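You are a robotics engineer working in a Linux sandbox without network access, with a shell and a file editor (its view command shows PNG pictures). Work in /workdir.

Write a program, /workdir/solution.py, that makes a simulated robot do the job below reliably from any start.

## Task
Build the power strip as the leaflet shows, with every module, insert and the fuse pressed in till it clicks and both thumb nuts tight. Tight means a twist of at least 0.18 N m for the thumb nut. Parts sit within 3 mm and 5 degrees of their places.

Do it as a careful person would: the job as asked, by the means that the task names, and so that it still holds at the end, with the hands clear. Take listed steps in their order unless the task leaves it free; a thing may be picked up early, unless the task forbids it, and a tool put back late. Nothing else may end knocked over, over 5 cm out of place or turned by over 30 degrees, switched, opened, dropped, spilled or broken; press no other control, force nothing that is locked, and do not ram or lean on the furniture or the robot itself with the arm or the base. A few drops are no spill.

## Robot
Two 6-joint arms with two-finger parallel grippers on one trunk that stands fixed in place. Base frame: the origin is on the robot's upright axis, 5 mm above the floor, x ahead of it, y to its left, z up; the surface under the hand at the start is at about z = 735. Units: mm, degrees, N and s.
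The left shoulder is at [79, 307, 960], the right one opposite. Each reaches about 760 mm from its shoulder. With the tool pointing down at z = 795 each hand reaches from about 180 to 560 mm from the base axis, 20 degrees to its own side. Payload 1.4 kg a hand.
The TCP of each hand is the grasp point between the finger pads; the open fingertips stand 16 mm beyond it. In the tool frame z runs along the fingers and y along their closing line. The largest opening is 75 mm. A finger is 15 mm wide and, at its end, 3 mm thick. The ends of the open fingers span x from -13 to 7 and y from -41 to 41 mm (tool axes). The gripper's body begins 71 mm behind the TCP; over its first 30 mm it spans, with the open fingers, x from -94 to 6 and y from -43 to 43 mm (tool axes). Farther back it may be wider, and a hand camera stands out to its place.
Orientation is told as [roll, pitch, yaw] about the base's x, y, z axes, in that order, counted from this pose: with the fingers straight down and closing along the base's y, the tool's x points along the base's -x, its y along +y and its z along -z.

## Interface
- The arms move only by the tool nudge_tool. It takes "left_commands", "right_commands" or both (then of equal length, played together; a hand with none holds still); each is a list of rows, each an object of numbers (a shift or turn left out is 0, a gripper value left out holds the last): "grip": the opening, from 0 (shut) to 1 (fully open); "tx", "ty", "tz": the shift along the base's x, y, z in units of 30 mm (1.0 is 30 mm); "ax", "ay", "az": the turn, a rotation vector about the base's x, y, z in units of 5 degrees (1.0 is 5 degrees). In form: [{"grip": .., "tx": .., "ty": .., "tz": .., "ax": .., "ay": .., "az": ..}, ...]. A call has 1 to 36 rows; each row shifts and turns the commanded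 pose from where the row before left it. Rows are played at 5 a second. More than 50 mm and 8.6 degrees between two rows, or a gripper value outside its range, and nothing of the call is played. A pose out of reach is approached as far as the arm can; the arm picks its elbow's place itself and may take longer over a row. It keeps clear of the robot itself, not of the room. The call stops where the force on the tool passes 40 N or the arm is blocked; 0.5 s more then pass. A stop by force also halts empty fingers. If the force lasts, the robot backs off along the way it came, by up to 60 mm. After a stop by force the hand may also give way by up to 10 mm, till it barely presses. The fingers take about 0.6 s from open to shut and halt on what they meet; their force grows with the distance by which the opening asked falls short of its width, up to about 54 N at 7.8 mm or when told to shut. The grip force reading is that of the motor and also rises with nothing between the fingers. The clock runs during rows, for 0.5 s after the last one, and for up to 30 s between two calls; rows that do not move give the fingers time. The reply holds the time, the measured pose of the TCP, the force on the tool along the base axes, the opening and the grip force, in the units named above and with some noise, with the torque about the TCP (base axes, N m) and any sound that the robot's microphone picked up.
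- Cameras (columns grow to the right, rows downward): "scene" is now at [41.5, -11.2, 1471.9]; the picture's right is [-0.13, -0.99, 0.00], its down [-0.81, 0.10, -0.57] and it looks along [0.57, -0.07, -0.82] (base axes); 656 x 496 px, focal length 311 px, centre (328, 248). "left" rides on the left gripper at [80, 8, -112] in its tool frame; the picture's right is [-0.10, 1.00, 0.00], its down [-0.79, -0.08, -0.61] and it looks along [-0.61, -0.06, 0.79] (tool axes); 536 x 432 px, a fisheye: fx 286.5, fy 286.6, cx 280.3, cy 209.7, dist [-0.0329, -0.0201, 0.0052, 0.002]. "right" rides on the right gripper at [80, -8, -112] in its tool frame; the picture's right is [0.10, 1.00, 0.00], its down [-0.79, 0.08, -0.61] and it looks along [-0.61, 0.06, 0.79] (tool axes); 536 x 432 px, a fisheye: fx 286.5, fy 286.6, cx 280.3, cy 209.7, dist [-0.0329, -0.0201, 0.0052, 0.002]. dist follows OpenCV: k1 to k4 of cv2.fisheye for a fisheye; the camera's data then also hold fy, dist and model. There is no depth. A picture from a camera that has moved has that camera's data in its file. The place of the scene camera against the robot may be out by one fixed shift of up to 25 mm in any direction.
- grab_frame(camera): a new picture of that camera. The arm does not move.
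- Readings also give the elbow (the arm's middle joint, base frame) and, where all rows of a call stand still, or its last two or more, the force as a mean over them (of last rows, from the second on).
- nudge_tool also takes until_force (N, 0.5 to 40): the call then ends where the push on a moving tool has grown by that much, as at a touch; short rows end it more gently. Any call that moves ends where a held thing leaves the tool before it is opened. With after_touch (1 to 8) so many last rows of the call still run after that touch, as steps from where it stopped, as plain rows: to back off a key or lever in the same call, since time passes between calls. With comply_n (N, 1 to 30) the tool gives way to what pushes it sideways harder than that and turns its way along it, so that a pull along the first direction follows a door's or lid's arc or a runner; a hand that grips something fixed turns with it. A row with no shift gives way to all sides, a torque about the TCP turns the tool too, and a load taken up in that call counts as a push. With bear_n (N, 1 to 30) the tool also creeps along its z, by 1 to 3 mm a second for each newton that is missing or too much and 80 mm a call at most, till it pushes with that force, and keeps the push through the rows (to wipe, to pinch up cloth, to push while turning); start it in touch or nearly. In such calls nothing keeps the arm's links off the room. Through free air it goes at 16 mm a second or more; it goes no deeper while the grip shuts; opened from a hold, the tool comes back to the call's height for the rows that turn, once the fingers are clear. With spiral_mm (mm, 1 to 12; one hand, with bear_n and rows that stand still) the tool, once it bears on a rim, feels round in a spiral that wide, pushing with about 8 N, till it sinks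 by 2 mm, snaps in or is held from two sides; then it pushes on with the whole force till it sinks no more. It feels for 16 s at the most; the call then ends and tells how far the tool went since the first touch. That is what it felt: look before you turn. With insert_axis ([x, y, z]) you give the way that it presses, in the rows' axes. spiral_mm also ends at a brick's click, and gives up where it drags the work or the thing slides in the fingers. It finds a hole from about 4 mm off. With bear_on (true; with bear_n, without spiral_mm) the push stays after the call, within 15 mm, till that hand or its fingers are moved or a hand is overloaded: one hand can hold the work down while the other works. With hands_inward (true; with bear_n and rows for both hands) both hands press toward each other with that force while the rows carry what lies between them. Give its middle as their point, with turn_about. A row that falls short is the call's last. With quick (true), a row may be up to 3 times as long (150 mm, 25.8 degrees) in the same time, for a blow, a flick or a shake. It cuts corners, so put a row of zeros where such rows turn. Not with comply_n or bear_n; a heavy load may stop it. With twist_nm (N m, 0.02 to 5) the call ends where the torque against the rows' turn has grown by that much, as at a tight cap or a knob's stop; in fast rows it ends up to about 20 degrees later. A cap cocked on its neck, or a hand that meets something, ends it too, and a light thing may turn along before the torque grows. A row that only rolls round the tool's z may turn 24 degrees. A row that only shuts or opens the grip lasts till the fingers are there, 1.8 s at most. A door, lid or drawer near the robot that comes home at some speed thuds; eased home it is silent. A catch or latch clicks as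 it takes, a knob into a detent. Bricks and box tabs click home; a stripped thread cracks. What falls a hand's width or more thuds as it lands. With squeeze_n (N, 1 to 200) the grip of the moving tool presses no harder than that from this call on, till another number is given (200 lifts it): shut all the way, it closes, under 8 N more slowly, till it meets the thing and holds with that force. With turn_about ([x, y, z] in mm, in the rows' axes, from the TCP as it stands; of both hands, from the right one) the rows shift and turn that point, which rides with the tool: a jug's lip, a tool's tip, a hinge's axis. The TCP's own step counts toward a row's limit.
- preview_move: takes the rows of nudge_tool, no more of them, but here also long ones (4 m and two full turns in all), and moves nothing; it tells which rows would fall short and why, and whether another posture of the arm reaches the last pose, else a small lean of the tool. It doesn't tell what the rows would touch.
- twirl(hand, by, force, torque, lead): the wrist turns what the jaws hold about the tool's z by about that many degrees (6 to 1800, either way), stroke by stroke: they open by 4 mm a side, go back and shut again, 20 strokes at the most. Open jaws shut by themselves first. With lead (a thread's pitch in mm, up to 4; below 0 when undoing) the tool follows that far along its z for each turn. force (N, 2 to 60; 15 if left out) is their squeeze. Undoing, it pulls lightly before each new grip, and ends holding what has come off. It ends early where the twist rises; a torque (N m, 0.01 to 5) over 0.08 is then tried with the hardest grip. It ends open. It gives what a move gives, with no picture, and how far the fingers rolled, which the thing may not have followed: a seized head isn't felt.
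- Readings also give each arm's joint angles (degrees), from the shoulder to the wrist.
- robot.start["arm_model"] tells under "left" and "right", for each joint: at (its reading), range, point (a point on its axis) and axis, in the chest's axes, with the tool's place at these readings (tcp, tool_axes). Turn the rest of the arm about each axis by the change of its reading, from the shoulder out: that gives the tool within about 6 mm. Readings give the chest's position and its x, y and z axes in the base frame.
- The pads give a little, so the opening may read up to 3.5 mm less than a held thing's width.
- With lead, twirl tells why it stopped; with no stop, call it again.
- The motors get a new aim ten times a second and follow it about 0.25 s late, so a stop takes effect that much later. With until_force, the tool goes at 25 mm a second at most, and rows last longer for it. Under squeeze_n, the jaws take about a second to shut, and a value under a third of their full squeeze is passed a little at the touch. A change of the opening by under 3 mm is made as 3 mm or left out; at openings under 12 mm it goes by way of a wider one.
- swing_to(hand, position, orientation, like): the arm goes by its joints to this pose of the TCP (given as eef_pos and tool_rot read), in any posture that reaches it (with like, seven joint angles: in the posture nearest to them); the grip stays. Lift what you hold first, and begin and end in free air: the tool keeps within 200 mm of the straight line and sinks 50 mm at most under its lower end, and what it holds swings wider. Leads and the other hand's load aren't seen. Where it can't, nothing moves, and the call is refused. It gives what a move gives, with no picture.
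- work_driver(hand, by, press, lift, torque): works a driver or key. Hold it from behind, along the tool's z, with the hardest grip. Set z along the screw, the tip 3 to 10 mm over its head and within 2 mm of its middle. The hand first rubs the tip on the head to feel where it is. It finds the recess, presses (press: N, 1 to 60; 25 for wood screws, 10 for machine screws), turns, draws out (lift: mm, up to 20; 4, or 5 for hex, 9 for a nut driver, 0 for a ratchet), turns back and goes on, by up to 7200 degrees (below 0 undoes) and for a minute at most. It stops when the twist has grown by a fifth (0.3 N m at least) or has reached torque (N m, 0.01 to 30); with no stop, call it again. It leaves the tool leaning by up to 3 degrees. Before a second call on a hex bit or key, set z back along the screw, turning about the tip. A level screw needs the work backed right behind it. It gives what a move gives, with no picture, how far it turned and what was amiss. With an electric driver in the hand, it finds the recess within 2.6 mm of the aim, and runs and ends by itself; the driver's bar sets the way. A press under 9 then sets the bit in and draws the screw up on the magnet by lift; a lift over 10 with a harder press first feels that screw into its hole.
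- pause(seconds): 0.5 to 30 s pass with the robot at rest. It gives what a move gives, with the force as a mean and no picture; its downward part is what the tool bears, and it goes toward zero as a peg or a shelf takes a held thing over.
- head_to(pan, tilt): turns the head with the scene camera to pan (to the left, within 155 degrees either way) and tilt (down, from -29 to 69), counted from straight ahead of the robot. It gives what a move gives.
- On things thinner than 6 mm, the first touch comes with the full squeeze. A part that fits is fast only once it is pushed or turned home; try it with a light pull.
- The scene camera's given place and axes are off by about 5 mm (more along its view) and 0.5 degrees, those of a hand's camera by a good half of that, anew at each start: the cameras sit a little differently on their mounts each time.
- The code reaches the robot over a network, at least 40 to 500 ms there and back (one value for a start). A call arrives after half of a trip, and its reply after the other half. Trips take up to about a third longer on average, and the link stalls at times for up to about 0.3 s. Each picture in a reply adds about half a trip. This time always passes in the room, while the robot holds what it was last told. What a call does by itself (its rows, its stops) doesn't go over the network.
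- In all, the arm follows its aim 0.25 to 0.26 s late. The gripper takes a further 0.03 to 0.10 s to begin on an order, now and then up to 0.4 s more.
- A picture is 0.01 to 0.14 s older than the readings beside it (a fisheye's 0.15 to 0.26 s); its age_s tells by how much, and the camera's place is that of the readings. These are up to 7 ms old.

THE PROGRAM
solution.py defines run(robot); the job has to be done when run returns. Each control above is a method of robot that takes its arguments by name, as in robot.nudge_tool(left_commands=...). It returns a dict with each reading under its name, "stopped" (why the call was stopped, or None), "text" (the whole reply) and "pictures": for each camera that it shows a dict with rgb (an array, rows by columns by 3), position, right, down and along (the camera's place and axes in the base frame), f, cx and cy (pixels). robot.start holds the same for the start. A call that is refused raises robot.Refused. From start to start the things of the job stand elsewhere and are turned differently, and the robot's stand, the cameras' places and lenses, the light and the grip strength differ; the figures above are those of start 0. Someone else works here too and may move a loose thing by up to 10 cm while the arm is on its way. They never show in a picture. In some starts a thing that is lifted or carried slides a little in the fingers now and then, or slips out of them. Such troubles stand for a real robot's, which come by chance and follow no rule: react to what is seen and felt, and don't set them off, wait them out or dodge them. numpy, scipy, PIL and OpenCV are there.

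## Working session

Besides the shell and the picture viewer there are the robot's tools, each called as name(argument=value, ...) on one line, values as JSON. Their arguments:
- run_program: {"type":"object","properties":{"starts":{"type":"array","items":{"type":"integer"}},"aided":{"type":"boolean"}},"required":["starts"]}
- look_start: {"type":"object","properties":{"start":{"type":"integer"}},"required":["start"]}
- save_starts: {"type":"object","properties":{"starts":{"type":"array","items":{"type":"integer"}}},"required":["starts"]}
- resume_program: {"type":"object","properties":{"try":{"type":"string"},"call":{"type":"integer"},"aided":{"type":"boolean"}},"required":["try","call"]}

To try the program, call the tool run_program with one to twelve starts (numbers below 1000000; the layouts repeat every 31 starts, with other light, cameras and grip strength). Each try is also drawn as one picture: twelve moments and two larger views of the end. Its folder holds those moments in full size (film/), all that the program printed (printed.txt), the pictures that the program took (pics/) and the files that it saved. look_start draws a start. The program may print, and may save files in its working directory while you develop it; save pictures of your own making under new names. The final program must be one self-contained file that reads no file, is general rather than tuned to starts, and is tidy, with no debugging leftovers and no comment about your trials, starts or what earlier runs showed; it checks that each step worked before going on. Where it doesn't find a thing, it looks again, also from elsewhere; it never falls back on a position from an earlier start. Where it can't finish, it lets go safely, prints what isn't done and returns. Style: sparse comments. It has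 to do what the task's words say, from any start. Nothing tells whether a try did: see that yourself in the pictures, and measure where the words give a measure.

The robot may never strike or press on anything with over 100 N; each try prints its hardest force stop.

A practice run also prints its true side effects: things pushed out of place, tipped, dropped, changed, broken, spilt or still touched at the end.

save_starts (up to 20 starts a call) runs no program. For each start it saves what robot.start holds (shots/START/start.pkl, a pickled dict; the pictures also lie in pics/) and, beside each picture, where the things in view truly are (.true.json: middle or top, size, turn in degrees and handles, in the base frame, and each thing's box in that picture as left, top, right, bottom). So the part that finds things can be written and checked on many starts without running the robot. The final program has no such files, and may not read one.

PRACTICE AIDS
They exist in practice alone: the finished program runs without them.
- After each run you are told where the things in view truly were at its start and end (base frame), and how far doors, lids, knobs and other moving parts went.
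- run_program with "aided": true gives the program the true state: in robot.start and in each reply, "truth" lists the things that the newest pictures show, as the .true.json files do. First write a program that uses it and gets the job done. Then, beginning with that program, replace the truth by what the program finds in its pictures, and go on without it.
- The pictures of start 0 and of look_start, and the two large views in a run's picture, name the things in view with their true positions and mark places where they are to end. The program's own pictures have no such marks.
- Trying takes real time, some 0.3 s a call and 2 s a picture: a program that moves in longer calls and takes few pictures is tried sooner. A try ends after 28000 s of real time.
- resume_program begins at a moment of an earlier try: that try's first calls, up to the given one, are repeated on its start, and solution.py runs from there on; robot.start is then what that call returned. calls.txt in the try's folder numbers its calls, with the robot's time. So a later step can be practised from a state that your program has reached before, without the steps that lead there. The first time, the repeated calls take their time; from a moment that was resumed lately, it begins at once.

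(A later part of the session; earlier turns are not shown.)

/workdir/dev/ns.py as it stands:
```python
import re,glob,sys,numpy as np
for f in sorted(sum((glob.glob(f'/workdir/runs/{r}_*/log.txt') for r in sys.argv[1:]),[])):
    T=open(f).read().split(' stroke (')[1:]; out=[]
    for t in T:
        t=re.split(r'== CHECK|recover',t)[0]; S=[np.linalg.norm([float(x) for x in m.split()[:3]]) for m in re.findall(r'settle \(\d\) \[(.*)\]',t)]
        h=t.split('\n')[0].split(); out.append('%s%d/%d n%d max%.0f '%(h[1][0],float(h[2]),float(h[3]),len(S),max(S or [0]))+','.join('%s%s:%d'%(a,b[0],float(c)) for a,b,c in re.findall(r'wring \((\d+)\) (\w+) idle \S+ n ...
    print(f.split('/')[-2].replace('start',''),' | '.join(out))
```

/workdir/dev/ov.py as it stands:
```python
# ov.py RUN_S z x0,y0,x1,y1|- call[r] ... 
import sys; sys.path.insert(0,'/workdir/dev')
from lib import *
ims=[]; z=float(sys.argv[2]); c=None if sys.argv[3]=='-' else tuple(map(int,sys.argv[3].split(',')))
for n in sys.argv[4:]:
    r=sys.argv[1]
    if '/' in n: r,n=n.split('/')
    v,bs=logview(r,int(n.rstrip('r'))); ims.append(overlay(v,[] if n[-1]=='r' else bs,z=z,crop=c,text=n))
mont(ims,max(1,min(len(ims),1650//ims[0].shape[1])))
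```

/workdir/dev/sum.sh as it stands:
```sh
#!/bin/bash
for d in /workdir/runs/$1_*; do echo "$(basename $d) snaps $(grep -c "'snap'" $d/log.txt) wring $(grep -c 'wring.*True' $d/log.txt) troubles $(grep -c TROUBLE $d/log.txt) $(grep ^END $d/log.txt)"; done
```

run_program(starts=[192,193,194,195,204,206,209,210,212,218,220,221], aided=true)

```text
start 192: the program ran to its end; ended at 1069 s after 433 calls; force stops 0; side effects: none; picture: runs/064_start192/film.png
truly, at the start (base frame, mm): module channel middle [455.0, 3.0, 760.0], turned -95.0 degrees; end block middle [461.0, 231.0, 749.0], turned -178.0 degrees; end block middle [471.0, -257.0, 749.0], turned 101.0 degrees; strip cover middle [313.0, -63.0, 744.0], turned -90.0 degrees; fuse module middle [238.0, -37.0, 751.0], turned 172.0 degrees; mains module middle [372.0, 334.0, 751.0], turned -58.0 degrees; mains module middle [458.0, -348.0, 751.0], turned -47.0 degrees; mains module middle [379.0, -459.0, 751.0], turned -20.0 degrees; charger module middle [293.0, 295.0, 751.0], turned -176.0 degrees; data module middle [701.0, 297.0, 751.0], turned -152.0 degrees; data insert middle [446.0, 350.0, 741.0], turned 161.0 degrees; data insert middle [393.0, 219.0, 741.0], turned 11.0 degrees; thumb nut middle [256.0, -128.0, 741.0], turned -97.0 degrees; thumb nut middle [335.0, 223.0, 741.0], turned 22.0 degrees; fuse block middle [337.0, -346.0, 744.0], turned -89.0 degrees; visiting cards middle [346.0, -545.0, 761.0], turned 7.0 degrees
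truly, at the end (base frame, mm): module channel middle [455.0, 3.0, 760.0], turned -95.0 degrees; end block middle [468.0, 155.0, 754.0], turned -95.0 degrees; end block middle [441.0, -149.0, 754.0], turned -95.0 degrees; strip cover middle [313.0, -63.0, 744.0], turned -90.0 degrees; fuse module middle [465.0, 116.0, 757.0], turned 85.0 degrees; mains module middle [461.0, 71.0, 757.0], turned -95.0 degrees; mains module middle [457.0, 26.0, 757.0], turned 85.0 degrees; mains module middle [453.0, -20.0, 757.0], turned 85.0 degrees; charger module middle [449.0, -65.0, 757.0], turned -95.0 degrees; data module middle [445.0, -110.0, 757.0], turned -95.0 degrees; data insert middle [446.0, 350.0, 741.0], turned 161.0 degrees; data insert middle [393.0, 219.0, 741.0], turned 11.0 degrees; fuse carrier middle [796.0, -159.0, 745.0], turned 47.0 degrees; thumb nut middle [256.0, -128.0, 741.0], turned -97.0 degrees; thumb nut middle [335.0, 223.0, 741.0], turned 22.0 degrees; visiting cards middle [346.0, -545.0, 761.0], turned 7.0 degrees
fuse module: the left arm stopped short: stopped in row 8 (left hand): the held thing left the tool; the commanded pose is now the measured one
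red module: the red module isn't where it should be
data module: the right arm stopped short: stopped in row 6 (right hand): the held thing left the tool; the commanded pose is now the measured one
fuse: the right arm stopped short: stopped in row 10 (right hand): the held thing left the tool; the commanded pose is now the measured one
fuse: no hand can look at [ 807. -157.  741.]
fuse: no hand can look at [ 807. -157.  741.]
fuse: no hand can look at [ 807. -157.  741.]
fuse: no hand can look at [ 807. -157.  741.]
fuse: no hand can look at [ 807. -157.  741.]
fuse: no hand can look at [ 807. -157.  741.]

start 193: the program ran to its end; ended at 2483 s after 984 calls; force stops 0; side effects: none; picture: runs/064_start193/film.png
truly, at the start (base frame, mm): module channel middle [489.0, -141.0, 770.0], turned -108.0 degrees; end block middle [590.0, 136.0, 758.0], turned -40.0 degrees; end block middle [174.0, -465.0, 758.0], turned 168.0 degrees; strip cover middle [328.0, -194.0, 754.0], turned 77.0 degrees; fuse module middle [332.0, -550.0, 761.0], turned -30.0 degrees; mains module middle [406.0, 295.0, 761.0], turned -98.0 degrees; mains module middle [389.0, -467.0, 761.0], turned -88.0 degrees; mains module middle [208.0, -358.0, 761.0], turned -82.0 degrees; charger module middle [508.0, 138.0, 761.0], turned 11.0 degrees; data module middle [550.0, 294.0, 761.0], turned -92.0 degrees; data insert middle [654.0, 218.0, 751.0], turned -96.0 degrees; data insert middle [697.0, 120.0, 751.0], turned 99.0 degrees; fuse carrier middle [366.0, -396.0, 752.0], turned -85.0 degrees; thumb nut middle [213.0, -275.0, 751.0], turned 104.0 degrees; thumb nut middle [466.0, -360.0, 751.0], turned 3.0 degrees; fuse block middle [250.0, -442.0, 753.0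], turned -101.0 degrees
truly, at the end (base frame, mm): module channel middle [484.0, -141.0, 770.0], turned -110.0 degrees; end block middle [535.0, -1.0, 764.0], turned 70.0 degrees; end block middle [432.0, -281.0, 764.0], turned 70.0 degrees; strip cover middle [483.0, -141.0, 773.0], turned 70.0 degrees; fuse module middle [522.0, -37.0, 766.0], turned 70.0 degrees; mains module middle [507.0, -78.0, 766.0], turned -110.0 degrees; mains module middle [491.0, -120.0, 766.0], turned 70.0 degrees; mains module middle [476.0, -162.0, 766.0], turned 70.0 degrees; charger module middle [460.0, -203.0, 767.0], turned 70.0 degrees; data module middle [445.0, -245.0, 766.0], turned -110.0 degrees; data insert middle [449.0, -236.0, 782.0], turned -110.0 degrees; data insert middle [442.0, -255.0, 782.0], turned -109.0 degrees; fuse carrier middle [522.0, -37.0, 779.0], turned 155.0 degrees; thumb nut middle [432.0, -282.0, 789.0], turned 105.0 degrees; thumb nut middle [535.0, 0.0, 789.0], turned -72.0 degrees; fuse block middle [250.0, -442.0, 753.0], turned -101.0 degrees

start 194: the program ran to its end; ended at 1827 s after 699 calls; force stops 0; side effects: none; picture: runs/064_start194/film.png
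truly, at the start (base frame, mm): module channel middle [478.0, -58.0, 760.0], turned -97.0 degrees; end block middle [355.0, 165.0, 747.0], turned 148.0 degrees; end block middle [323.0, -468.0, 747.0], turned -167.0 degrees; strip cover middle [344.0, -76.0, 742.0], turned -96.0 degrees; fuse module middle [622.0, -349.0, 750.0], turned 170.0 degrees; mains module middle [514.0, 246.0, 750.0], turned -15.0 degrees; mains module middle [492.0, -505.0, 750.0], turned 178.0 degrees; mains module middle [627.0, -424.0, 750.0], turned 121.0 degrees; charger module middle [332.0, 384.0, 750.0], turned -54.0 degrees; data module middle [572.0, 7.0, 750.0], turned -138.0 degrees; data insert middle [287.0, 4.0, 739.0], turned 44.0 degrees; data insert middle [631.0, 212.0, 739.0], turned 118.0 degrees; fuse carrier middle [504.0, -330.0, 740.0], turned -49.0 degrees; thumb nut middle [552.0, -163.0, 739.0], turned -49.0 degrees; thumb nut middle [406.0, -89.0, 739.0], turned -101.0 degrees; fuse block middle [294.0, -398.0, 742.0], turned -97.0 degrees
truly, at the end (base frame, mm): module channel middle [476.0, -58.0, 760.0], turned -97.0 degrees; end block middle [455.0, -222.0, 753.0], turned 83.0 degrees; strip cover middle [476.0, -58.0, 763.0], turned -97.0 degrees; fuse module middle [492.0, 64.0, 756.0], turned -97.0 degrees; mains module middle [486.0, 15.0, 756.0], turned -97.0 degrees; mains module middle [479.0, -33.0, 756.0], turned -98.0 degrees; mains module middle [473.0, -82.0, 756.0], turned -98.0 degrees; charger module middle [467.0, -130.0, 756.0], turned -97.0 degrees; data module middle [461.0, -179.0, 756.0], turned -97.0 degrees; data insert middle [462.0, -168.0, 773.0], turned -96.0 degrees; data insert middle [460.0, -190.0, 773.0], turned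 -97.0 degrees; fuse carrier middle [492.0, 64.0, 770.0], turned 146.0 degrees; thumb nut middle [455.0, -221.0, 781.0], turned 40.0 degrees; thumb nut middle [497.0, 106.0, 781.0], turned -156.0 degrees; fuse block middle [294.0, -398.0, 742.0], turned -97.0 degrees; visiting cards middle [275.0, -597.0, 742.0], turned -1.0 degrees

start 195: the program ran to its end; ended at 2374 s after 913 calls; force stops 0; side effects: none; picture: runs/064_start195/film.png
truly, at the start (base frame, mm): module channel middle [463.0, 35.0, 757.0], turned -86.0 degrees; end block middle [642.0, 371.0, 746.0], turned 149.0 degrees; end block middle [280.0, -379.0, 746.0], turned -177.0 degrees; strip cover middle [324.0, -68.0, 741.0], turned -91.0 degrees; fuse module middle [565.0, -100.0, 748.0], turned -165.0 degrees; mains module middle [337.0, 425.0, 748.0], turned -94.0 degrees; mains module middle [589.0, -205.0, 748.0], turned 16.0 degrees; mains module middle [501.0, -349.0, 748.0], turned 104.0 degrees; charger module middle [266.0, 289.0, 748.0], turned 167.0 degrees; data module middle [543.0, 93.0, 748.0], turned -148.0 degrees; data insert middle [535.0, 157.0, 739.0], turned -10.0 degrees; data insert middle [207.0, 330.0, 739.0], turned 89.0 degrees; fuse carrier middle [402.0, -48.0, 739.0], turned 4.0 degrees; thumb nut middle [566.0, -38.0, 739.0], turned 104.0 degrees; thumb nut middle [408.0, -210.0, 739.0], turned 20.0 degrees; fuse block middle [350.0, -334.0, 752.0], turned -86.0 degrees
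truly, at the end (base frame, mm): module channel middle [463.0, 35.0, 757.0], turned -88.0 degrees; end block middle [469.0, -115.0, 751.0], turned 92.0 degrees; strip cover middle [463.0, 36.0, 760.0], turned -88.0 degrees; fuse module middle [459.0, 146.0, 754.0], turned -87.0 degrees; mains module middle [460.0, 102.0, 754.0], turned 93.0 degrees; mains module middle [462.0, 57.0, 754.0], turned 93.0 degrees; mains module middle [464.0, 13.0, 754.0], turned -88.0 degrees; charger module middle [466.0, -31.0, 754.0], turned 92.0 degrees; data module middle [468.0, -76.0, 754.0], turned -88.0 degrees; data insert middle [467.0, -66.0, 769.0], turned -89.0 degrees; data insert middle [468.0, -86.0, 769.0], turned -88.0 degrees; fuse carrier middle [459.0, 146.0, 767.0], turned 81.0 degrees; thumb nut middle [457.0, 185.0, 777.0], turned 12.0 degrees; thumb nut middle [469.0, -115.0, 777.0], turned -90.0 degrees; visiting cards middle [370.0, -533.0, 742.0], turned 10.0 degrees; fuse block middle [350.0, -334.0, 752.0], turned -86.0 degrees
red module: the red module isn't where it should be

start 204: the program ran to its end; ended at 1409 s after 591 calls; force stops 1, the hardest at 40 N; side effects: none; picture: runs/064_start204/film.png
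truly, at the start (base frame, mm): module channel middle [482.0, 112.0, 764.0], turned -98.0 degrees; end block middle [583.0, 232.0, 752.0], turned -165.0 degrees; end block middle [255.0, 93.0, 752.0], turned -48.0 degrees; strip cover middle [344.0, 152.0, 747.0], turned -101.0 degrees; fuse module middle [364.0, -358.0, 755.0], turned 172.0 degrees; mains module middle [494.0, 380.0, 755.0], turned 174.0 degrees; mains module middle [641.0, -245.0, 755.0], turned -2.0 degrees; mains module middle [484.0, -173.0, 755.0], turned -81.0 degrees; charger module middle [607.0, 397.0, 755.0], turned 4.0 degrees; data module middle [285.0, 465.0, 755.0], turned 160.0 degrees; data insert middle [385.0, 361.0, 744.0], turned -51.0 degrees; data insert middle [390.0, 514.0, 744.0], turned -8.0 degrees; fuse carrier middle [577.0, -196.0, 745.0], turned -25.0 degrees; thumb nut middle [449.0, 329.0, 744.0], turned 158.0 degrees; thumb nut middle [304.0, -115.0, 744.0], turned -92.0 degrees; paper clips middle [393.0, -467.0, 758.0], turned -18.0 degrees
truly, at the end (base frame, mm): module channel middle [441.0, 115.0, 764.0], turned -83.0 degrees; end block middle [583.0, 232.0, 752.0], turned -165.0 degrees; end block middle [255.0, 93.0, 752.0], turned -48.0 degrees; strip cover middle [333.0, 153.0, 747.0], turned -98.0 degrees; fuse module middle [428.0, 230.0, 761.0], turned 96.0 degrees; mains module middle [433.0, 182.0, 765.0], turned 96.0 degrees; mains module middle [641.0, -245.0, 755.0], turned -2.0 degrees; mains module middle [445.0, 430.0, 755.0], turned -165.0 degrees; charger module middle [607.0, 397.0, 755.0], turned 4.0 degrees; data module middle [285.0, 465.0, 755.0], turned 160.0 degrees; data insert middle [385.0, 361.0, 744.0], turned -51.0 degrees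; data insert middle [390.0, 514.0, 744.0], turned -8.0 degrees; fuse carrier middle [577.0, -196.0, 745.0], turned -25.0 degrees; thumb nut middle [449.0, 329.0, 744.0], turned 158.0 degrees; thumb nut middle [304.0, -115.0, 744.0], turned -92.0 degrees; visiting cards middle [260.0, -445.0, 747.0], turned -2.0 degrees
white module: the left arm stopped short: stopped in row 23 (left hand): the held thing left the tool; the commanded pose is now the measured one
white module: no hand can bring the white module to its place
white module: the white module isn't where it should be
white module: the white module isn't where it should be
white module: the white module isn't where it should be
white module: the white module doesn't find its way in
white module: the left arm stopped short: stopped in row 3 (left hand): the force on the tool passed its limit at 40 N (the readings are from after the stop); the commanded pose is now the measured one

start 206: the program ran to its end; ended at 2331 s after 892 calls; force stops 0; side effects: none; picture: runs/064_start206/film.png
truly, at the start (base frame, mm): module channel middle [495.0, -53.0, 759.0], turned 82.0 degrees; end block middle [684.0, 296.0, 747.0], turned 70.0 degrees; end block middle [285.0, -138.0, 747.0], turned 150.0 degrees; strip cover middle [395.0, 18.0, 742.0], turned -102.0 degrees; fuse module middle [405.0, -496.0, 750.0], turned -54.0 degrees; mains module middle [552.0, 387.0, 750.0], turned 93.0 degrees; mains module middle [675.0, -390.0, 750.0], turned -81.0 degrees; mains module middle [394.0, -296.0, 750.0], turned -123.0 degrees; charger module middle [561.0, 219.0, 750.0], turned -176.0 degrees; data module middle [344.0, 161.0, 750.0], turned -39.0 degrees; data insert middle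 [496.0, 193.0, 740.0], turned -6.0 degrees; data insert middle [465.0, 356.0, 740.0], turned -6.0 degrees; fuse carrier middle [252.0, -288.0, 740.0], turned 104.0 degrees; thumb nut middle [362.0, -184.0, 740.0], turned -46.0 degrees; thumb nut middle [337.0, 30.0, 740.0], turned 66.0 degrees; fuse block middle [316.0, -375.0, 753.0], turned -102.0 degrees
truly, at the end (base frame, mm): module channel middle [494.0, -52.0, 759.0], turned 83.0 degrees; end block middle [513.0, 102.0, 752.0], turned 83.0 degrees; end block middle [475.0, -206.0, 752.0], turned 83.0 degrees; strip cover middle [494.0, -52.0, 762.0], turned -97.0 degrees; fuse module middle [480.0, -166.0, 755.0], turned 83.0 degrees; mains module middle [497.0, -29.0, 755.0], turned -97.0 degrees; mains module middle [491.0, -75.0, 755.0], turned -97.0 degrees; mains module middle [485.0, -120.0, 755.0], turned -97.0 degrees; charger module middle [502.0, 16.0, 756.0], turned 83.0 degrees; data module middle [508.0, 62.0, 755.0], turned 82.0 degrees; data insert middle [507.0, 51.0, 771.0], turned 82.0 degrees; data insert middle [509.0, 72.0, 771.0], turned 82.0 degrees; fuse carrier middle [480.0, -166.0, 769.0], turned 125.0 degrees; thumb nut middle [475.0, -205.0, 779.0], turned 99.0 degrees; thumb nut middle [513.0, 101.0, 779.0], turned 50.0 degrees; visiting cards middle [279.0, -572.0, 743.0], turned -6.0 degrees
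white module: the white module isn't where it should be

start 209: the program ran to its end; ended at 2188 s after 905 calls; force stops 0; side effects: none; picture: runs/064_start209/film.png
truly, at the start (base frame, mm): module channel middle [542.0, -154.0, 768.0], turned -101.0 degrees; end block middle [704.0, 269.0, 756.0], turned 62.0 degrees; end block middle [411.0, -563.0, 756.0], turned 157.0 degrees; strip cover middle [437.0, -13.0, 751.0], turned 73.0 degrees; fuse module middle [609.0, -328.0, 759.0], turned 56.0 degrees; mains module middle [588.0, 176.0, 759.0], turned -171.0 degrees; mains module middle [478.0, -459.0, 759.0], turned 35.0 degrees; mains module middle [680.0, -420.0, 759.0], turned 86.0 degrees; charger module middle [408.0, 225.0, 759.0], turned -137.0 degrees; data module middle [479.0, 341.0, 759.0], turned -15.0 degrees; data insert middle [366.0, 94.0, 748.0], turned 77.0 degrees; data insert middle [582.0, 71.0, 748.0], turned -177.0 degrees; fuse carrier middle [339.0, -279.0, 749.0], turned -78.0 degrees; thumb nut middle [509.0, 255.0, 748.0], turned -137.0 degrees; thumb nut middle [346.0, 9.0, 748.0], turned -75.0 degrees; fuse block middle [352.0, -454.0, 751.0], turned -100.0 degrees
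truly, at the end (base frame, mm): module channel middle [542.0, -155.0, 768.0], turned -102.0 degrees; end block middle [507.0, -313.0, 762.0], turned -103.0 degrees; strip cover middle [542.0, -156.0, 771.0], turned 78.0 degrees; fuse module middle [567.0, -39.0, 765.0], turned 77.0 degrees; mains module middle [557.0, -85.0, 765.0], turned -102.0 degrees; mains module middle [547.0, -132.0, 765.0], turned 77.0 degrees; mains module middle [537.0, -179.0, 765.0], turned -102.0 degrees; charger module middle [527.0, -225.0, 765.0], turned -102.0 degrees; data module middle [517.0, -272.0, 765.0], turned -103.0 degrees; data insert middle [519.0, -261.0, 781.0], turned -103.0 degrees; data insert middle [514.0, -283.0, 781.0], turned -103.0 degrees; fuse carrier middle [567.0, -39.0, 779.0], turned 126.0 degrees; thumb nut middle [508.0, -313.0, 789.0], turned 144.0 degrees; thumb nut middle [576.0, 2.0, 789.0], turned -77.0 degrees; fuse block middle [352.0, -454.0, 751.0], turned -100.0 degrees; visiting cards middle [323.0, -652.0, 752.0], turned -4.0 degrees
white module: the white module lies otherwise than planned

start 210: the program ran to its end; ended at 2886 s after 1089 calls; force stops 0; side effects: none; picture: runs/064_start210/film.png
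truly, at the start (base frame, mm): module channel middle [575.0, -37.0, 767.0], turned -96.0 degrees; end block middle [624.0, 311.0, 754.0], turned 79.0 degrees; end block middle [780.0, -224.0, 754.0], turned -73.0 degrees; strip cover middle [458.0, -43.0, 750.0], turned -94.0 degrees; fuse module middle [579.0, -313.0, 757.0], turned 51.0 degrees; mains module middle [445.0, 406.0, 757.0], turned -41.0 degrees; mains module middle [497.0, -426.0, 757.0], turned 37.0 degrees; mains module middle [392.0, -459.0, 757.0], turned -35.0 degrees; charger module middle [393.0, 201.0, 757.0], turned 51.0 degrees; data module middle [585.0, 225.0, 757.0], turned -163.0 degrees; data insert middle [661.0, 413.0, 747.0], turned 37.0 degrees; data insert middle [515.0, 197.0, 747.0], turned -125.0 degrees; fuse carrier middle [364.0, -94.0, 747.0], turned 120.0 degrees; thumb nut middle [362.0, 123.0, 747.0], turned -68.0 degrees; thumb nut middle [403.0, -290.0, 747.0], turned 106.0 degrees; fuse block middle [408.0, -359.0, 749.0], turned -93.0 degrees
truly, at the end (base frame, mm): module channel middle [563.0, -35.0, 767.0], turned -91.0 degrees; end block middle [561.0, -200.0, 760.0], turned 89.0 degrees; strip cover middle [563.0, -35.0, 770.0], turned -91.0 degrees; fuse module middle [564.0, 87.0, 763.0], turned 89.0 degrees; mains module middle [563.0, -59.0, 764.0], turned 89.0 degrees; mains module middle [563.0, -11.0, 763.0], turned 90.0 degrees; mains module middle [564.0, 38.0, 763.0], turned -91.0 degrees; charger module middle [562.0, -108.0, 764.0], turned 89.0 degrees; data module middle [561.0, -157.0, 763.0], turned -91.0 degrees; data insert middle [562.0, -146.0, 780.0], turned 89.0 degrees; data insert middle [561.0, -168.0, 780.0], turned -91.0 degrees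; fuse carrier middle [564.0, 87.0, 778.0], turned -121.0 degrees; thumb nut middle [565.0, 130.0, 788.0], turned 158.0 degrees; thumb nut middle [561.0, -200.0, 788.0], turned -147.0 degrees; visiting cards middle [402.0, -559.0, 749.0], turned 3.0 degrees; fuse block middle [408.0, -359.0, 749.0], turned -93.0 degrees
white module: the white module isn't where it should be
data module: the data module isn't where it should be

start 212: the program ran to its end; ended at 2272 s after 876 calls; force stops 0; side effects: none; picture: runs/064_start212/film.png
truly, at the start (base frame, mm): module channel middle [383.0, 286.0, 763.0], turned -75.0 degrees; end block middle [216.0, 578.0, 750.0], turned 37.0 degrees; end block middle [272.0, -33.0, 750.0], turned -99.0 degrees; strip cover middle [282.0, 248.0, 746.0], turned -70.0 degrees; fuse module middle [219.0, 125.0, 754.0], turned 119.0 degrees; mains module middle [412.0, 514.0, 754.0], turned -79.0 degrees; mains module middle [389.0, 1.0, 754.0], turned -19.0 degrees; mains module middle [509.0, 183.0, 754.0], turned 112.0 degrees; charger module middle [578.0, 621.0, 754.0], turned 124.0 degrees; data module middle [310.0, 570.0, 754.0], turned -68.0 degrees; data insert middle [186.0, 257.0, 743.0], turned 50.0 degrees; data insert middle [198.0, 656.0, 743.0], turned -166.0 degrees; fuse carrier middle [479.0, -84.0, 743.0], turned 4.0 degrees; thumb nut middle [253.0, 57.0, 743.0], turned -62.0 degrees; thumb nut middle [457.0, 327.0, 743.0], turned 163.0 degrees; fuse block middle [362.0, -123.0, 745.0], turned -75.0 degrees
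truly, at the end (base frame, mm): module channel middle [384.0, 286.0, 763.0], turned -74.0 degrees; strip cover middle [384.0, 287.0, 766.0], turned -74.0 degrees; fuse module middle [351.0, 403.0, 760.0], turned -74.0 degrees; mains module middle [364.0, 356.0, 760.0], turned 105.0 degrees; mains module middle [377.0, 309.0, 760.0], turned -75.0 degrees; mains module middle [390.0, 263.0, 760.0], turned 105.0 degrees; charger module middle [403.0, 216.0, 760.0], turned -74.0 degrees; data module middle [416.0, 169.0, 760.0], turned -75.0 degrees; data insert middle [413.0, 180.0, 777.0], turned 106.0 degrees; data insert middle [419.0, 158.0, 777.0], turned -74.0 degrees; fuse carrier middle [351.0, 403.0, 774.0], turned -41.0 degrees; thumb nut middle [340.0, 444.0, 784.0], turned 42.0 degrees; thumb nut middle [428.0, 128.0, 784.0], turned -177.0 degrees; welcome box left lid wing middle [458.0, -529.0, 737.0], turned to 0.0 degrees (shut 90.0, open 0.0); visiting cards middle [418.0, -315.0, 745.0], turned 21.0 degrees; welcome box left back ear middle [475.0, -632.0, 737.0], turned to 0.0 degrees (shut 90.0, open 0.0)
truly, parts that move: welcome box left lid wing turns from 90 (shut) to 0 (open) degrees: 0 at the start, 0 to 0 on the way, 0 at the end; welcome box left back ear turns from 90 (shut) to 0 (open) degrees: 0 at the start, 0 to 0 on the way, 0 at the end
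red module: the red module lies otherwise than planned
blue insert: the left arm stopped short: ["row 23 (row 23: the arm would meet the robot's body; short by 4.0 mm and 0.0 degrees)"]

start 218: the program ran to its end; ended at 2285 s after 929 calls; force stops 0; side effects: none; picture: runs/064_start218/film.png
truly, at the start (base frame, mm): module channel middle [499.0, 116.0, 759.0], turned -73.0 degrees; end block middle [413.0, 418.0, 747.0], turned 168.0 degrees; end block middle [400.0, -49.0, 747.0], turned 64.0 degrees; strip cover middle [360.0, 174.0, 742.0], turned 97.0 degrees; fuse module middle [317.0, -140.0, 750.0], turned 131.0 degrees; mains module middle [238.0, 399.0, 750.0], turned 144.0 degrees; mains module middle [495.0, -344.0, 750.0], turned -99.0 degrees; mains module middle [573.0, -253.0, 750.0], turned 111.0 degrees; charger module middle [365.0, 505.0, 750.0], turned 61.0 degrees; data module middle [239.0, 487.0, 750.0], turned 100.0 degrees; data insert middle [598.0, 550.0, 740.0], turned 88.0 degrees; data insert middle [442.0, 482.0, 740.0], turned 77.0 degrees; fuse carrier middle [455.0, -258.0, 740.0], turned 175.0 degrees; thumb nut middle [215.0, 209.0, 740.0], turned 43.0 degrees; thumb nut middle [312.0, -40.0, 740.0], turned 13.0 degrees; fuse block middle [385.0, -239.0, 742.0], turned -82.0 degrees
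truly, at the end (base frame, mm): module channel middle [497.0, 116.0, 759.0], turned -74.0 degrees; end block middle [540.0, -33.0, 753.0], turned 106.0 degrees; strip cover middle [497.0, 116.0, 762.0], turned 106.0 degrees; fuse module middle [465.0, 227.0, 755.0], turned 106.0 degrees; mains module middle [478.0, 183.0, 756.0], turned 106.0 degrees; mains module middle [491.0, 139.0, 755.0], turned -74.0 degrees; mains module middle [504.0, 95.0, 756.0], turned 106.0 degrees; charger module middle [516.0, 50.0, 756.0], turned -74.0 degrees; data module middle [529.0, 6.0, 755.0], turned -74.0 degrees; data insert middle [526.0, 16.0, 771.0], turned -74.0 degrees; data insert middle [532.0, -4.0, 771.0], turned -74.0 degrees; fuse carrier middle [465.0, 227.0, 769.0], turned -104.0 degrees; thumb nut middle [540.0, -32.0, 779.0], turned 96.0 degrees; thumb nut middle [454.0, 265.0, 779.0], turned -118.0 degrees; visiting cards middle [416.0, -437.0, 761.0], turned 14.0 degrees; welcome box left lid wing middle [430.0, -653.0, 734.0], turned to 0.0 degrees (shut 90.0, open 0.0)
truly, parts that move: welcome box left lid wing turns from 90 (shut) to 0 (open) degrees: 0 at the start, 0 to 0 on the way, 0 at the end
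white module: the white module isn't where it should be

start 220: the program ran to its end; ended at 2866 s after 1108 calls; force stops 0; side effects: none; picture: runs/064_start220/film.png
truly, at the start (base frame, mm): 
truly, at the end (base frame, mm): 
fuse module: the right arm stopped short: stopped in row 7 (right hand): the held thing left the tool; the commanded pose is now the measured one
fuse module: the left arm stopped short: stopped in row 31 (left hand): the held thing left the tool; the commanded pose is now the measured one
blue insert: the blue insert isn't where it should be

start 221: the program ran to its end; ended at 2497 s after 1028 calls; force stops 1, the hardest at 44 N; side effects: none; picture: runs/064_start221/film.png
truly, at the start (base frame, mm): module channel middle [575.0, 131.0, 766.0], turned -73.0 degrees; end block middle [564.0, 399.0, 754.0], turned 83.0 degrees; end block middle [402.0, -112.0, 754.0], turned 53.0 degrees; strip cover middle [451.0, 100.0, 750.0], turned -82.0 degrees; fuse module middle [794.0, -253.0, 757.0], turned 140.0 degrees; mains module middle [437.0, 325.0, 757.0], turned 178.0 degrees; mains module middle [608.0, -273.0, 757.0], turned 174.0 degrees; mains module middle [646.0, -171.0, 757.0], turned -107.0 degrees; charger module middle [462.0, 432.0, 757.0], turned 149.0 degrees; data module middle [370.0, 143.0, 757.0], turned -115.0 degrees; data insert middle [364.0, 345.0, 747.0], turned 179.0 degrees; data insert middle [626.0, 457.0, 747.0], turned 18.0 degrees; fuse carrier middle [472.0, -191.0, 748.0], turned -10.0 degrees; thumb nut middle [467.0, -131.0, 747.0], turned 167.0 degrees; thumb nut middle [358.0, 274.0, 747.0], turned 35.0 degrees; visiting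 cards middle [546.0, -502.0, 750.0], turned 16.0 degrees
truly, at the end (base frame, mm): module channel middle [546.0, 119.0, 766.0], turned -89.0 degrees; end block middle [550.0, -32.0, 760.0], turned -89.0 degrees; strip cover middle [546.0, 118.0, 769.0], turned -89.0 degrees; fuse module middle [543.0, 231.0, 762.0], turned -89.0 degrees; mains module middle [544.0, 186.0, 763.0], turned 91.0 degrees; mains module middle [545.0, 141.0, 762.0], turned -88.0 degrees; mains module middle [546.0, 96.0, 763.0], turned -89.0 degrees; charger module middle [548.0, 52.0, 763.0], turned 91.0 degrees; data module middle [549.0, 7.0, 762.0], turned -89.0 degrees; data insert middle [548.0, 17.0, 778.0], turned -89.0 degrees; data insert middle [549.0, -3.0, 778.0], turned -89.0 degrees; fuse carrier middle [543.0, 231.0, 776.0], turned 89.0 degrees; thumb nut middle [550.0, -32.0, 785.0], turned 93.0 degrees; thumb nut middle [542.0, 270.0, 785.0], turned 95.0 degrees; visiting cards middle [546.0, -502.0, 750.0], turned 16.0 degrees; fuse block middle [507.0, -306.0, 749.0], turned -80.0 degrees
white module: the white module isn't where it should be
```

```bash
cd /workdir; dev/sum.sh 064; python3 dev/ns.py 064; python3 dev/lg.py 064_192 372 400 | cut -c1-700; echo; python3 dev/lg.py 064_204 105 600 | cut -c1-1100 | grep -v ^File
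```

```text
064_start192 snaps 6 wring 0 troubles 10 END 433 1216s undone [fuse blue insert yellow insert cover nut nut]
064_start193 snaps 9 wring 3 troubles 0 END 984 4175s undone []
064_start194 snaps 9 wring 3 troubles 0 END 699 2766s undone []
064_start195 snaps 9 wring 3 troubles 1 END 913 3493s undone []
064_start204 snaps 1 wring 0 troubles 7 END 591 2119s undone [white module red module white module charger data module end block end block fuse blue insert yellow insert cover nut nut]
064_start206 snaps 9 wring 3 troubles 1 END 892 3798s undone []
064_start209 snaps 9 wring 3 troubles 1 END 905 3615s undone []
064_start210 snaps 9 wring 3 troubles 2 END 1089 4512s undone []
064_start212 snaps 9 wring 3 troubles 3 END 876 3509s undone []
064_start218 snaps 9 wring 3 troubles 1 END 929 3592s undone []
064_start220 snaps 9 wring 3 troubles 3 END 1108 4410s undone []
064_start221 snaps 9 wring 3 troubles 2 END 1028 4243s undone []
064_192 
064_193 l135/40 n23 max4 24T:63 | r90/16 n31 max2 4T:42 | l135/40 n1 max4 30T:39
064_194 l225/8 n12 max2 3T:42 | r217/8 n13 max2 3T:49 | l225/8 n1 max1 3T:46
064_195 l232/0 n11 max2 4T:44 | r105/8 n24 max3 3T:49 | l232/0 n1 max1 4T:44
064_204 
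064_206 r240/0 n13 max3 9T:46 | l90/8 n35 max3 4T:51 | r240/0 n1 max1 3T:41
064_209 l120/48 n21 max3 5T:34 | r90/8 n28 max2 3T:50 | l120/48 n1 max1 10T:36
064_210 l150/24 n20 max2 3T:58 | r75/16 n40 max3 11T:36 | l150/24 n1 max1 3T:70
064_212 l217/0 n12 max2 9T:40 | l112/-8 n29 max2 5T:38 | l217/0 n1 max2 3T:44
064_218 l232/0 n11 max2 4T:41 | l67/40 n36 max2 7T:42 | l232/0 n1 max1 4T:46
064_220 l210/8 n14 max2 5T:48 | r75/24 n40 max4 3T:39 | l210/8 n1 max2 5T:51
064_221 l210/8 n14 max2 3T:44 | r67/48 n45 max3 3T:48 | l210/8 n1 max2 3T:44
 374L[.5 -1.2 11.8] F3[-1.1 -.8 12.1] 380L[-.2 -1.4 33.6] F3[.5 -1 24] F3[1.4 -.1 14.1] F3[-.5 -.2 11.8] 390L[.4 -.4 6.4] F3[.3 -.3 .9] @395 end .70 75 [.4 0 -.1] 395 gauge (0) .1 395 admit (1) 0 [-4 -1.8 .4] 0
== 395 end block 1151s
397 take fuse right at [621 -369 739] w 16.5 lean 27 -> 27 [376 136 739] stage 16.9

 s3[1 .8 .4] gap 42.8 [.5 -.5 -.1] s2[-.5 -1.3 -1.9] 114L[-2.6 -.4 10.7] F10[-2.5 .1 7.8] F10[-2.1 0 7.9] 119L[2.2 .2 10.3] F10[2 -.2 4.4] F13[.9 -.2 3.7] *snap* F16[.6 -.3 0] 126 admit (0) 0 [-5.8 .3 -.2] 1
== 126 fuse 473s
126 take white left at [498 379 738] w 43.4 lean 0 -> 0 [496 180 743] final 5.4 s3[-1.4 -.2 -1.9] gap 42.7 [-.5 -3 -.1]
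TROUBLE 136 the left arm stopped short: stopped in row 23 (left hand): the held thing left the tool 136 recover 143 seek white
TROUBLE 147 no hand can bring the white to its place 147 recover s1[.2 .6 .4] @175 cha .66 412 [-14.6 6.6 6.7] 175 draw_channel (21) True [457 116] s1[-1.6 -.9 -1.4] 192 draw_channel (17) True [444 114]
192 take white left at [494 169 749] w 43.4 lean 4.1 -> -12 [436 182 743] final 5.5 @196 cha .70 580 [.7 -.1 0] @196 whi .28 42 BAD @196 whi .28 42 BAD
TROUBLE 196 the white isn't where it should be 196 recover 203 seek white @230 cha .66 208 [-.5 .1 .2] @230 whi .53 31 BAD @230 whi .53 31 BAD
TROUBLE 230 the white isn't where it should be 230 recover 237 seek white @243 cha .69 413 @243 whi .41 28 BAD @243 whi .41 28 BAD
TROUBLE 243 the white isn't where it should be 243 recover 250 seek white @254 cha .68 313 BAD @254 whi .81 72 [-4.4 -5.1 -5.3]
254 take white right at [487 -173 737] w 43.4 lean 0 -> 0 [380 -110 737] stage 11.1 s1[-1.2 -1 1] gap 42.3 [-1.5 0 -.1] @265 whi .78 112 [.3 -5.4 .9] s1[.2 .9 -1.5]
272 take white left at [380 -107 737] w 43.4 lean -6 -> -6 [436 183 743] final 5.6 s2[0 0 .2] gap 42.7 [-.2 -.5 0] s2[.7 -1.9 8.8] 289L[7.6 1.6 45] F10[7.3 .4 43.9] 293L[11.6 3.7 44.6] F10[11.1 2.5 43.2] 297L[10.1 1.5 43.9] F10[9.5 1.7 43] 301L[11.9 5.5 44] F10[10.8 5 43] 305L[10.6 1.1 43.5] F10[11.6 .4 42.9] 309L[9.1 .8 43.5] F10[8 1.2 42.9] s2[.7 -2.7 8] 317L[9.7 1 43.1] F12[9.3 .2 42] 321L[10.6 2.7 42.7] F12[10.7 1.9 42] 325L[10.2 2.8 43] F12[8.8 2.4 41.8] 329L[10.1 1.2 43] F12[10.4 .1 41.8] 333L[10.4 1.5 43.1] F12[9.3 1.6 42] 337L[11 2 42.5] F12[9.3 .6 41.8] 341L[9.9 -.1 42.5] F12[11.5 -.7 41.7] 345L[9.9 1.5 42.4] F12[7.7 1.5 41.8] 349L[10.4 2.1 42.5] F12[10.1 .1 41.6] s2[-1.8 1.5 6.8] @356 whi .74 136 357L[4.8 -.2 42.7] F14[4.3 -.8 42] 361L[11.7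 5.3 42.7] F14[10.8 4.8 42] 365L[12 3.5 42.3] F14[11.6 2.2 41.6] 369L[9.9 1.5 42] F14[10.4 1.7 41.3] 373L[11.5 1.8 42.4] F14[8.7 1.1 41.3] 377L[9.1 1.1 42] F14[9.7 -.4 41.3] 381L[10.9 1.1 42.4] F14[9.5 1.3 41.3] 385L[10.7 1.9 42.1] F14[8.9 .1 41] 389L[9.1 2.2 42.2] F14[11 1.5 41] 393L[8.5 1.4 42.1] F14[5.4 1.5 41.3] 397L[9.7 3.4 42] F14[1
TROUBLE 468 the white doesn't find its way in 468 recover s2[.2 .1 -.6]
486 take white left at [450 430 737] w 43.4 lean 0 -> 0 [437 183 743] final 5.2 s1[.5 .6 -.2] gap 42.4 [.7 -1.1 -.2] s2[.3 -1.9 8.4] 499L[7.7 .8 44] F10[7.9 1.3 43.5] 503L[12.5 4.9 44] F10[12.9 4.4 43.6] 507L[11.9 2.8 44.4] F10[11.8 2.9 43.4] 511L[12.8 1.9 44.4] F10[11.8 1.1 43.1] 515L[10.9 2.5 44.1] F10[11.9 1.9 43] 519L[11.7 2.4 44.2] F10[10.2 2.4 43.4] s2[-3.1 -.2 8.5] 527L[5.9 -1.8 44.2] F12[5.6 -2.1 43.2] 531L[13.6 4.4 44.3] F12[14.1 4.4 43.5] 535L[12.5 3.5 44.2] F12[11.3 3.1 43.1] 539L[11.2 2.2 44.2] F12[12.1 1.4 43.2] 543L[10.1 1.8 44.3] F12[9.5 1.9 42.8] 547L[11.9 2 44.2] F12[10.4 .6 42.9] 551L[9.5 1.1 44.1] F12[11.3 1.1 42.9] 555L[11.1 1.6 44.3] F12[8.9 1.4 43.2] 559L[9.8 3.3 44.3] F12[10.1 1.6 43.2] s2[-1.2 -1.9 8.2] 567L[7.3 -.5 43.8] F14[7.2 -1.1 43.1]
TROUBLE 572 the left arm stopped short: stopped in row 3 (left hand): the force on the tool passed its limit at 40 N
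Traceback (most recent call last):
== 572 end 2078s 572 recover s1[-.3 .6 -.6] END 591 2119s undone [white red white charger data end block end block fuse blue insert yellow insert cover nut nut]
```

```bash
cd /workdir && export OMP_NUM_THREADS=1; V=1 python3 dev/lg.py 064_204 140 255 | cut -c1-1500 | grep -v ^File; python3 dev/ov.py 64_204 1 - 145 147 196 205 207 228 230 239 252; sed -n 1,154p src/g_find.py
```

```text
 @143 cha .77 81 143 seek white @145 cha .78 458 @145 whi .96 152 @147 cha .87 519 [.5 0 -.1] @147 whi .98 145 [.5 1.1 -.3]
TROUBLE 147 no hand can bring the white to its place 147 recover @154 cha .88 83 @157 cha .86 370 [.5 -1.4 -1.5] s1[.2 .6 .4] @175 cha .66 412 [-14.6 6.6 6.7] 175 draw_channel (21) True [457 116] @180 cha .81 999 [.2 1.5 1.3] s1[-1.6 -.9 -1.4] @192 cha .84 963 [-1.7 1.2 1.5] 192 draw_channel (17) True [444 114]
192 take white left at [494 169 749] w 43.4 lean 4.1 -> -12 [436 182 743] final 5.5 @196 cha .70 580 [.7 -.1 0] @196 whi .28 42 BAD @196 whi .28 42 BAD
TROUBLE 196 the white isn't where it should be 196 recover @203 cha .83 83 203 seek white @205 cha .76 653 @208 cha .75 441 @224 cha .78 134 @228 cha .77 440 [-.4 -.5 -.2] @228 whi .86 25 @230 cha .66 208 [-.5 .1 .2] @230 whi .53 31 BAD @230 whi .53 31 BAD
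TROUBLE 230 the white isn't where it should be 230 recover @237 cha .83 85 237 seek white @239 cha .78 589 [-.1 -.8 0] @241 cha .81 224 @241 whi .80 24 @243 cha .69 413 @243 whi .41 28 BAD @243 whi .41 28 BAD
TROUBLE 243 the white isn't where it should be 243 recover @250 cha .84 86 250 seek white @252 cha .76 608 [-1.4 -1.4 -.4] @252 whi .85 45 @254 cha .68 313 BAD @254 whi .81 72 [-4.4 -5.1 -5.3]
254 take white right at [487 -173 737] w 43.4 lean 0 -> 0 [380 -110 737] stage 11.1
# ---------------------------------------------------------------- finding things

# Ranges of hue, saturation and brightness, with the table as white of brightness 1.
ANY_HUE = (-999, 999)
DARK, PALE = (ANY_HUE, (-1, 0.4), (-1, 0.56)), (ANY_HUE, (-1, 0.2), (0.55, 9))
LOOKS = {
    "channel": DARK, "fuse module": DARK, "nut": DARK, "charger": (ANY_HUE, (-1, 0.3), (0.36, 0.76)),
    "white module": PALE, "cover": PALE, "red module": ((-35, 20), (0.45, 2), (0.25, 9)),
    "data module": ((10, 75), (0.12, 0.55), (0.5, 9)), "end block": ((85, 180), (0.22, 2), (0.15, 9)),
    "blue insert": ((190, 250), (0.38, 2), (0.3, 9)), "yellow insert": ((30, 70), (0.55, 2), (0.45, 9)),
    "fuse": ((0, 40), (0.5, 2), (0.5, 9)),
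}
FAINT = {"white module": 0.1, "data module": 0.1, "charger": -0.35}    # these can look much like the table around them
CELL = 2.5
GRID = np.stack(np.meshgrid(np.arange(120, 900, CELL), np.arange(-750, 750, CELL), 0, indexing="ij"), -1)[:, :, 0]


def blur(image, sigma):
    return cv2.GaussianBlur(np.asarray(image, np.float32), (0, 0), sigma)


def opened(mask, width):
    """The part of a mask on the grid that is at least so wide."""
    disc = cv2.getStructuringElement(cv2.MORPH_ELLIPSE, (int(width / CELL) | 1,) * 2)
    return cv2.morphologyEx(mask.astype(np.uint8), cv2.MORPH_OPEN, disc) > 0


class Search:
    """Looks in one view for things that are not yet known."""

    def __init__(self, belief, view):
        self.belief, self.view = belief, view
        belief.orient(view)
        self.pixels = np.stack(np.meshgrid(*(np.arange(n) for n in view.rgb.shape[1::-1])), -1)
        spots, grey = view.on_plane(self.pixels, belief.table), view.tones[..., 0]
        usable = view.shows(self.pixels, 2) & ~self.covered(view.screens, 9)
        near = usable & (norm(spots[..., :2] - [430, 0], axis=-1) < (700 if view.arm else 260))
        near = near if near.any() else usable.copy()
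        near &= grey > 0.6 * np.percentile(grey[near], 95)
        low, high = np.percentile(grey[near], (40, 75))
        tint = blur(view.rgb, 0.7) / np.median(view.rgb[near & (grey >= low) & (grey <= high)], axis=0)
        rough = blur(np.hypot(*np.gradient(np.log(grey + 10))), 0.8)
        calm = rough < 1.2 * np.percentile(rough[near], 30) + 0.017
        plain = (usable & calm & (np.ptp(tint, axis=-1) < 0.12) & (np.abs(tint[..., 1] - 0.95) < 0.33))[..., None]
        spread = 30 if view.arm else 12
        tint *= (blur(plain, spread)[..., None] + 0.01) / (blur(tint * plain, spread) + 0.01)
        self.hsv = cv2.cvtColor(tint.astype(np.float32), cv2.COLOR_RGB2HSV)
        self.usable, self.plain = usable, plain[..., 0]

    def covered(self, bodies, swell=3):
        """The pixels that show these bodies."""
        coarse = self.pixels[::2, ::2] + 0.5
        owner = cast(bodies, self.view.eye, self.view.rays(coarse).reshape(-1, 3))[3].reshape(coarse.shape[:2])
        mask = cv2.resize((owner >= 0).astype(np.uint8), self.pixels.shape[1::-1], interpolation=cv2.INTER_NEAREST)
        return cv2.dilate(mask, np.ones((swell, swell), np.uint8)) > 0

    def flat(self, image, height):
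        """An image laid onto the grid, so high above the table."""
        uv = self.view.project(GRID + (self.belief.table + height) * UP)
        return sample(np.asarray(image, np.float32), uv) * self.view.shows(uv, 1)

    def likeness(self, kind):
        """For each pixel, from 0 to 1, how well it suits a kind of part."""
        low, high = np.array(LOOKS[kind], np.float32).T
        hsv = self.hsv.copy()
        hsv[..., 0] = (hsv[..., 0] + 60) % 360 - 60
        within = np.clip(np.minimum(hsv - low, high - hsv) / [10, 0.08, 0.06] + 0.5, 0, 1).prod(-1)
        return within * (1 - self.plain * (LOOKS[kind] is PALE))

    def leads(self, kind, most=5):
        """Likely places (x, y, yaw, score) for a kind of part, the best first."""
        self.belief.orient(self.view)
        length, width, height = extent(kind) * self.belief.scale
        long = length > 100
        level, free = min(height, width) / 2 - 12 * (kind == "channel"), self.usable & ~self.covered(self.belief.bodies(), 5)
        image, seen, plain = (self.flat(mask * free, level) for mask in (self.likeness(kind), 1, self.plain))
        if kind in FAINT:
            image = 0.5 * image + 0.5 * seen * ~opened((plain > 0.5) | (seen < 0.5), 24)
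        if long:
            u, v = np.mgrid[-90:91, -90:91] * CELL
            yaws, responses = np.arange(0, 180, 3), []
            for c, s in zip(np.cos(np.radians(yaws)), np.sin(np.radians(yaws))):
                outside = np.maximum(np.abs(c * u + s * v) - length / 2, np.abs(c * v - s * u) - width / 2 - 3)
                core, ring = (outside < 0) & (outside > -20), (outside > 4) & (outside < 16)
                responses.append(cv2.filter2D(image, -1, core / core.sum() - ring / ring.sum()))
            response, yaw = np.max(responses, 0), yaws[np.argmax(responses, 0)]
        else:
            sigma = 0.5 * (length * width * height) ** (1 / 3) / CELL
            (xx, xy), (_, yy) = (np.gradient(slope) for slope in np.gradient(blur(image, sigma) * -sigma ** 2))
            response, yaw = (xx + yy) / 2 - np.hypot((xx - yy) / 2, xy), 0 * xx
            response *= np.clip(5 * (blur(plain, 22) + 0.02) / (blur(seen, 22) + 0.03) - 0.5, 0, 1)
        middle = self.belief.pose(self.belief.parts[0])[:2, 3] if self.belief.parts else (430, 0)
        away = norm(GRID[..., :2] - middle, axis=-1)
        response /= 1 + ((away / 400) ** 2 if long else (away / 680) ** 6)
        response *= np.hypot(GRID[..., 0] - 60, np.abs(GRID[..., 1]) - 300) < 790
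        peaks = (response == ndimage.maximum_filter(response, int(width / CELL) + 4)) & (response > 0.05)
        found = np.c_[GRID[peaks][:, :2], yaw[peaks], response[peaks]]
        return found[np.argsort(-found[:, 3])[:most]]

    def best_fit(self, body, others, poses, span=0):
        """Tries a body at all these poses, each slid by up to span; gives the fit that explains most edges."""
        prior = stiffness([8, 8, 0.5, 0.3, 0.3, 15] if self.view.arm else [15, 15, 4, 0.2, 0.2, 5])
        if span:
            swept = sorted((sweep(self.view, body.at(pose), span, others) for pose in poses), key=lambda found: -found[1])
            poses = [pose for pose, _ in swept[:4]]
        return max((refine(self.view, body.at(pose), prior, others) for pose in poses), key=lambda fit: fit.merit)

    def match(self, kind, poses, span=0):
        """The best fit of a part at one of these poses or their lookalikes, with its colouring."""
        belief = self.belief
        body, others = Body(SHAPES[kind], None, belief.scale), belief.bodies()
        poses = lookalikes(kind, belief.scale, self.best_fit(body, others, poses, span).pose)
        fit = self.best_fit(body, others, [resting(kind, belief.scale, pose, belief.table) for pose in poses])
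        fit.colour = self.colouring(kind, fit.pose, others) if fit.share > 0.5 else 0
        return fit

    def identify(self, kind, lead, rest):
        """The best fit of a part that lies near a lead in this way."""
        length, width, _ = extent(kind)
        if length > 100:
            ways = [shift(x, 0, 0) @ turn(2, yaw) for x in (-44, 0, 44) for yaw in (-2, 0, 2)]
        else:
            lopsided = kind == "data module" or kind in ROUND and abs(rest[2, 2]) < 0.9
            ways = turn(2, range(0, 360 if lopsided else 1 if kind in ROUND else 180, 12))
        span = 5 + width / 3 + 12 * (kind in FAINT)
        return self.match(kind, shift(*lead[:2], self.belief.table) @ turn(2, lead[2]) @ ways @ rest, span)

    def rummage(self, kind, place):
        """The best fit of a part that has fallen near a place and may lie askew on other things."""
        belief, view, dark = self.belief, self.view, LOOKS[kind] is DARK
        body, others = Body(SHAPES[kind], None, belief.scale), belief.bodies()
        fellows = [other for other in others if other.solids is body.solids]
        eye, ray, span = np.r_[place[:2], belief.table + 70], -UP, 45 if kind == "nut" else 33
        if not dark and kind not in FAINT:
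            blobs = blur(self.flat(self.likeness(kind) * self.usable * ~self.covered(fellows), 30), 3)
            blobs /= 1 + (norm(GRID[..., :2] - place[:2], axis=-1) / 110) ** 4
            eye, span = view.eye, extent(kind).max() / 2
            ray = unit(GRID.reshape(-1, 3)[blobs.argmax()] + (belief.table + 30) * UP - eye)
        level = np.clip(eye[2] + ray[2] * cast(others, eye, ray[None])[0][0], belief.table + 12, belief.table + 50)
        poses = shift(*(eye + ray * (level + 10 - eye[2]) / ray[2])[:2], level) @ tumbles(kind, belief.scale)
        swept = sorted((sweep(view, body.at(pose), span) for pose in poses), key=lambda found: -found[1])
        swept = [pose for pose, _ in swept if not belief.occupied(middle_of(kind, belief.scale, pose))][:30] or poses[:1]
        prior = stiffness(2 * LEANING)
        fit, start = max(((refine(view, body.at(pose), prior, others), pose) for pose in swept), key=lambda pair: pair[0].merit)
        for hop in np.random.default_rng(0).normal(0, 0.6 * LEANING, (20, 6)):
            fit = max(fit, refine(view, body.at(moved(fit.pose, hop)), prior, others, anchor=start), key=lambda fit: fit.merit)
        fit.colour = 1 if dark or kind in FAINT else self.colouring(kind, fit.pose, fellows)
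        return fit

    def convinces(self, kind, fit, least):
        """Whether a fit has this share of its edges and the right colour, and no other module's face fits there better."""
        corners = apply(fit.pose, Body(SHAPES[kind], None, self.belief.scale).corners())
        gloss = {"cover": 0.12, "fuse module": max(fit.colour - 0.76, 0)}.get(kind, 0)    # mirroring hides some edges
        if fit.share < least - gloss or fit.colour < FAINT.get(kind, 0.3):Traceback (most recent call last):
  File "/workdir/dev/ov.py", line 8, in <module>
    v,bs=logview(r,int(n.rstrip('r'))); ims.append(overlay(v,[] if n[-1]=='r' else bs,z=z,crop=c,text=n))
         ~~~~~~~^^^^^^^^^^^^^^^^^^^^^^
  File "/workdir/dev/lib.py", line 43, in logview
    D=pickle.load(open(f'{rundir(run)}/v/{n}.pkl','rb')); D['pic']['rgb']=cv2.imdecode(D['pic']['rgb'],1); v=View(D['pic']); bs=[]
                  ~~~~^^^^^^^^^^^^^^^^^^^^^^^^^^^^^^^^^
FileNotFoundError: [Errno 2] No such file or directory: '/workdir/runs/064_start204/v/207.pkl'
```

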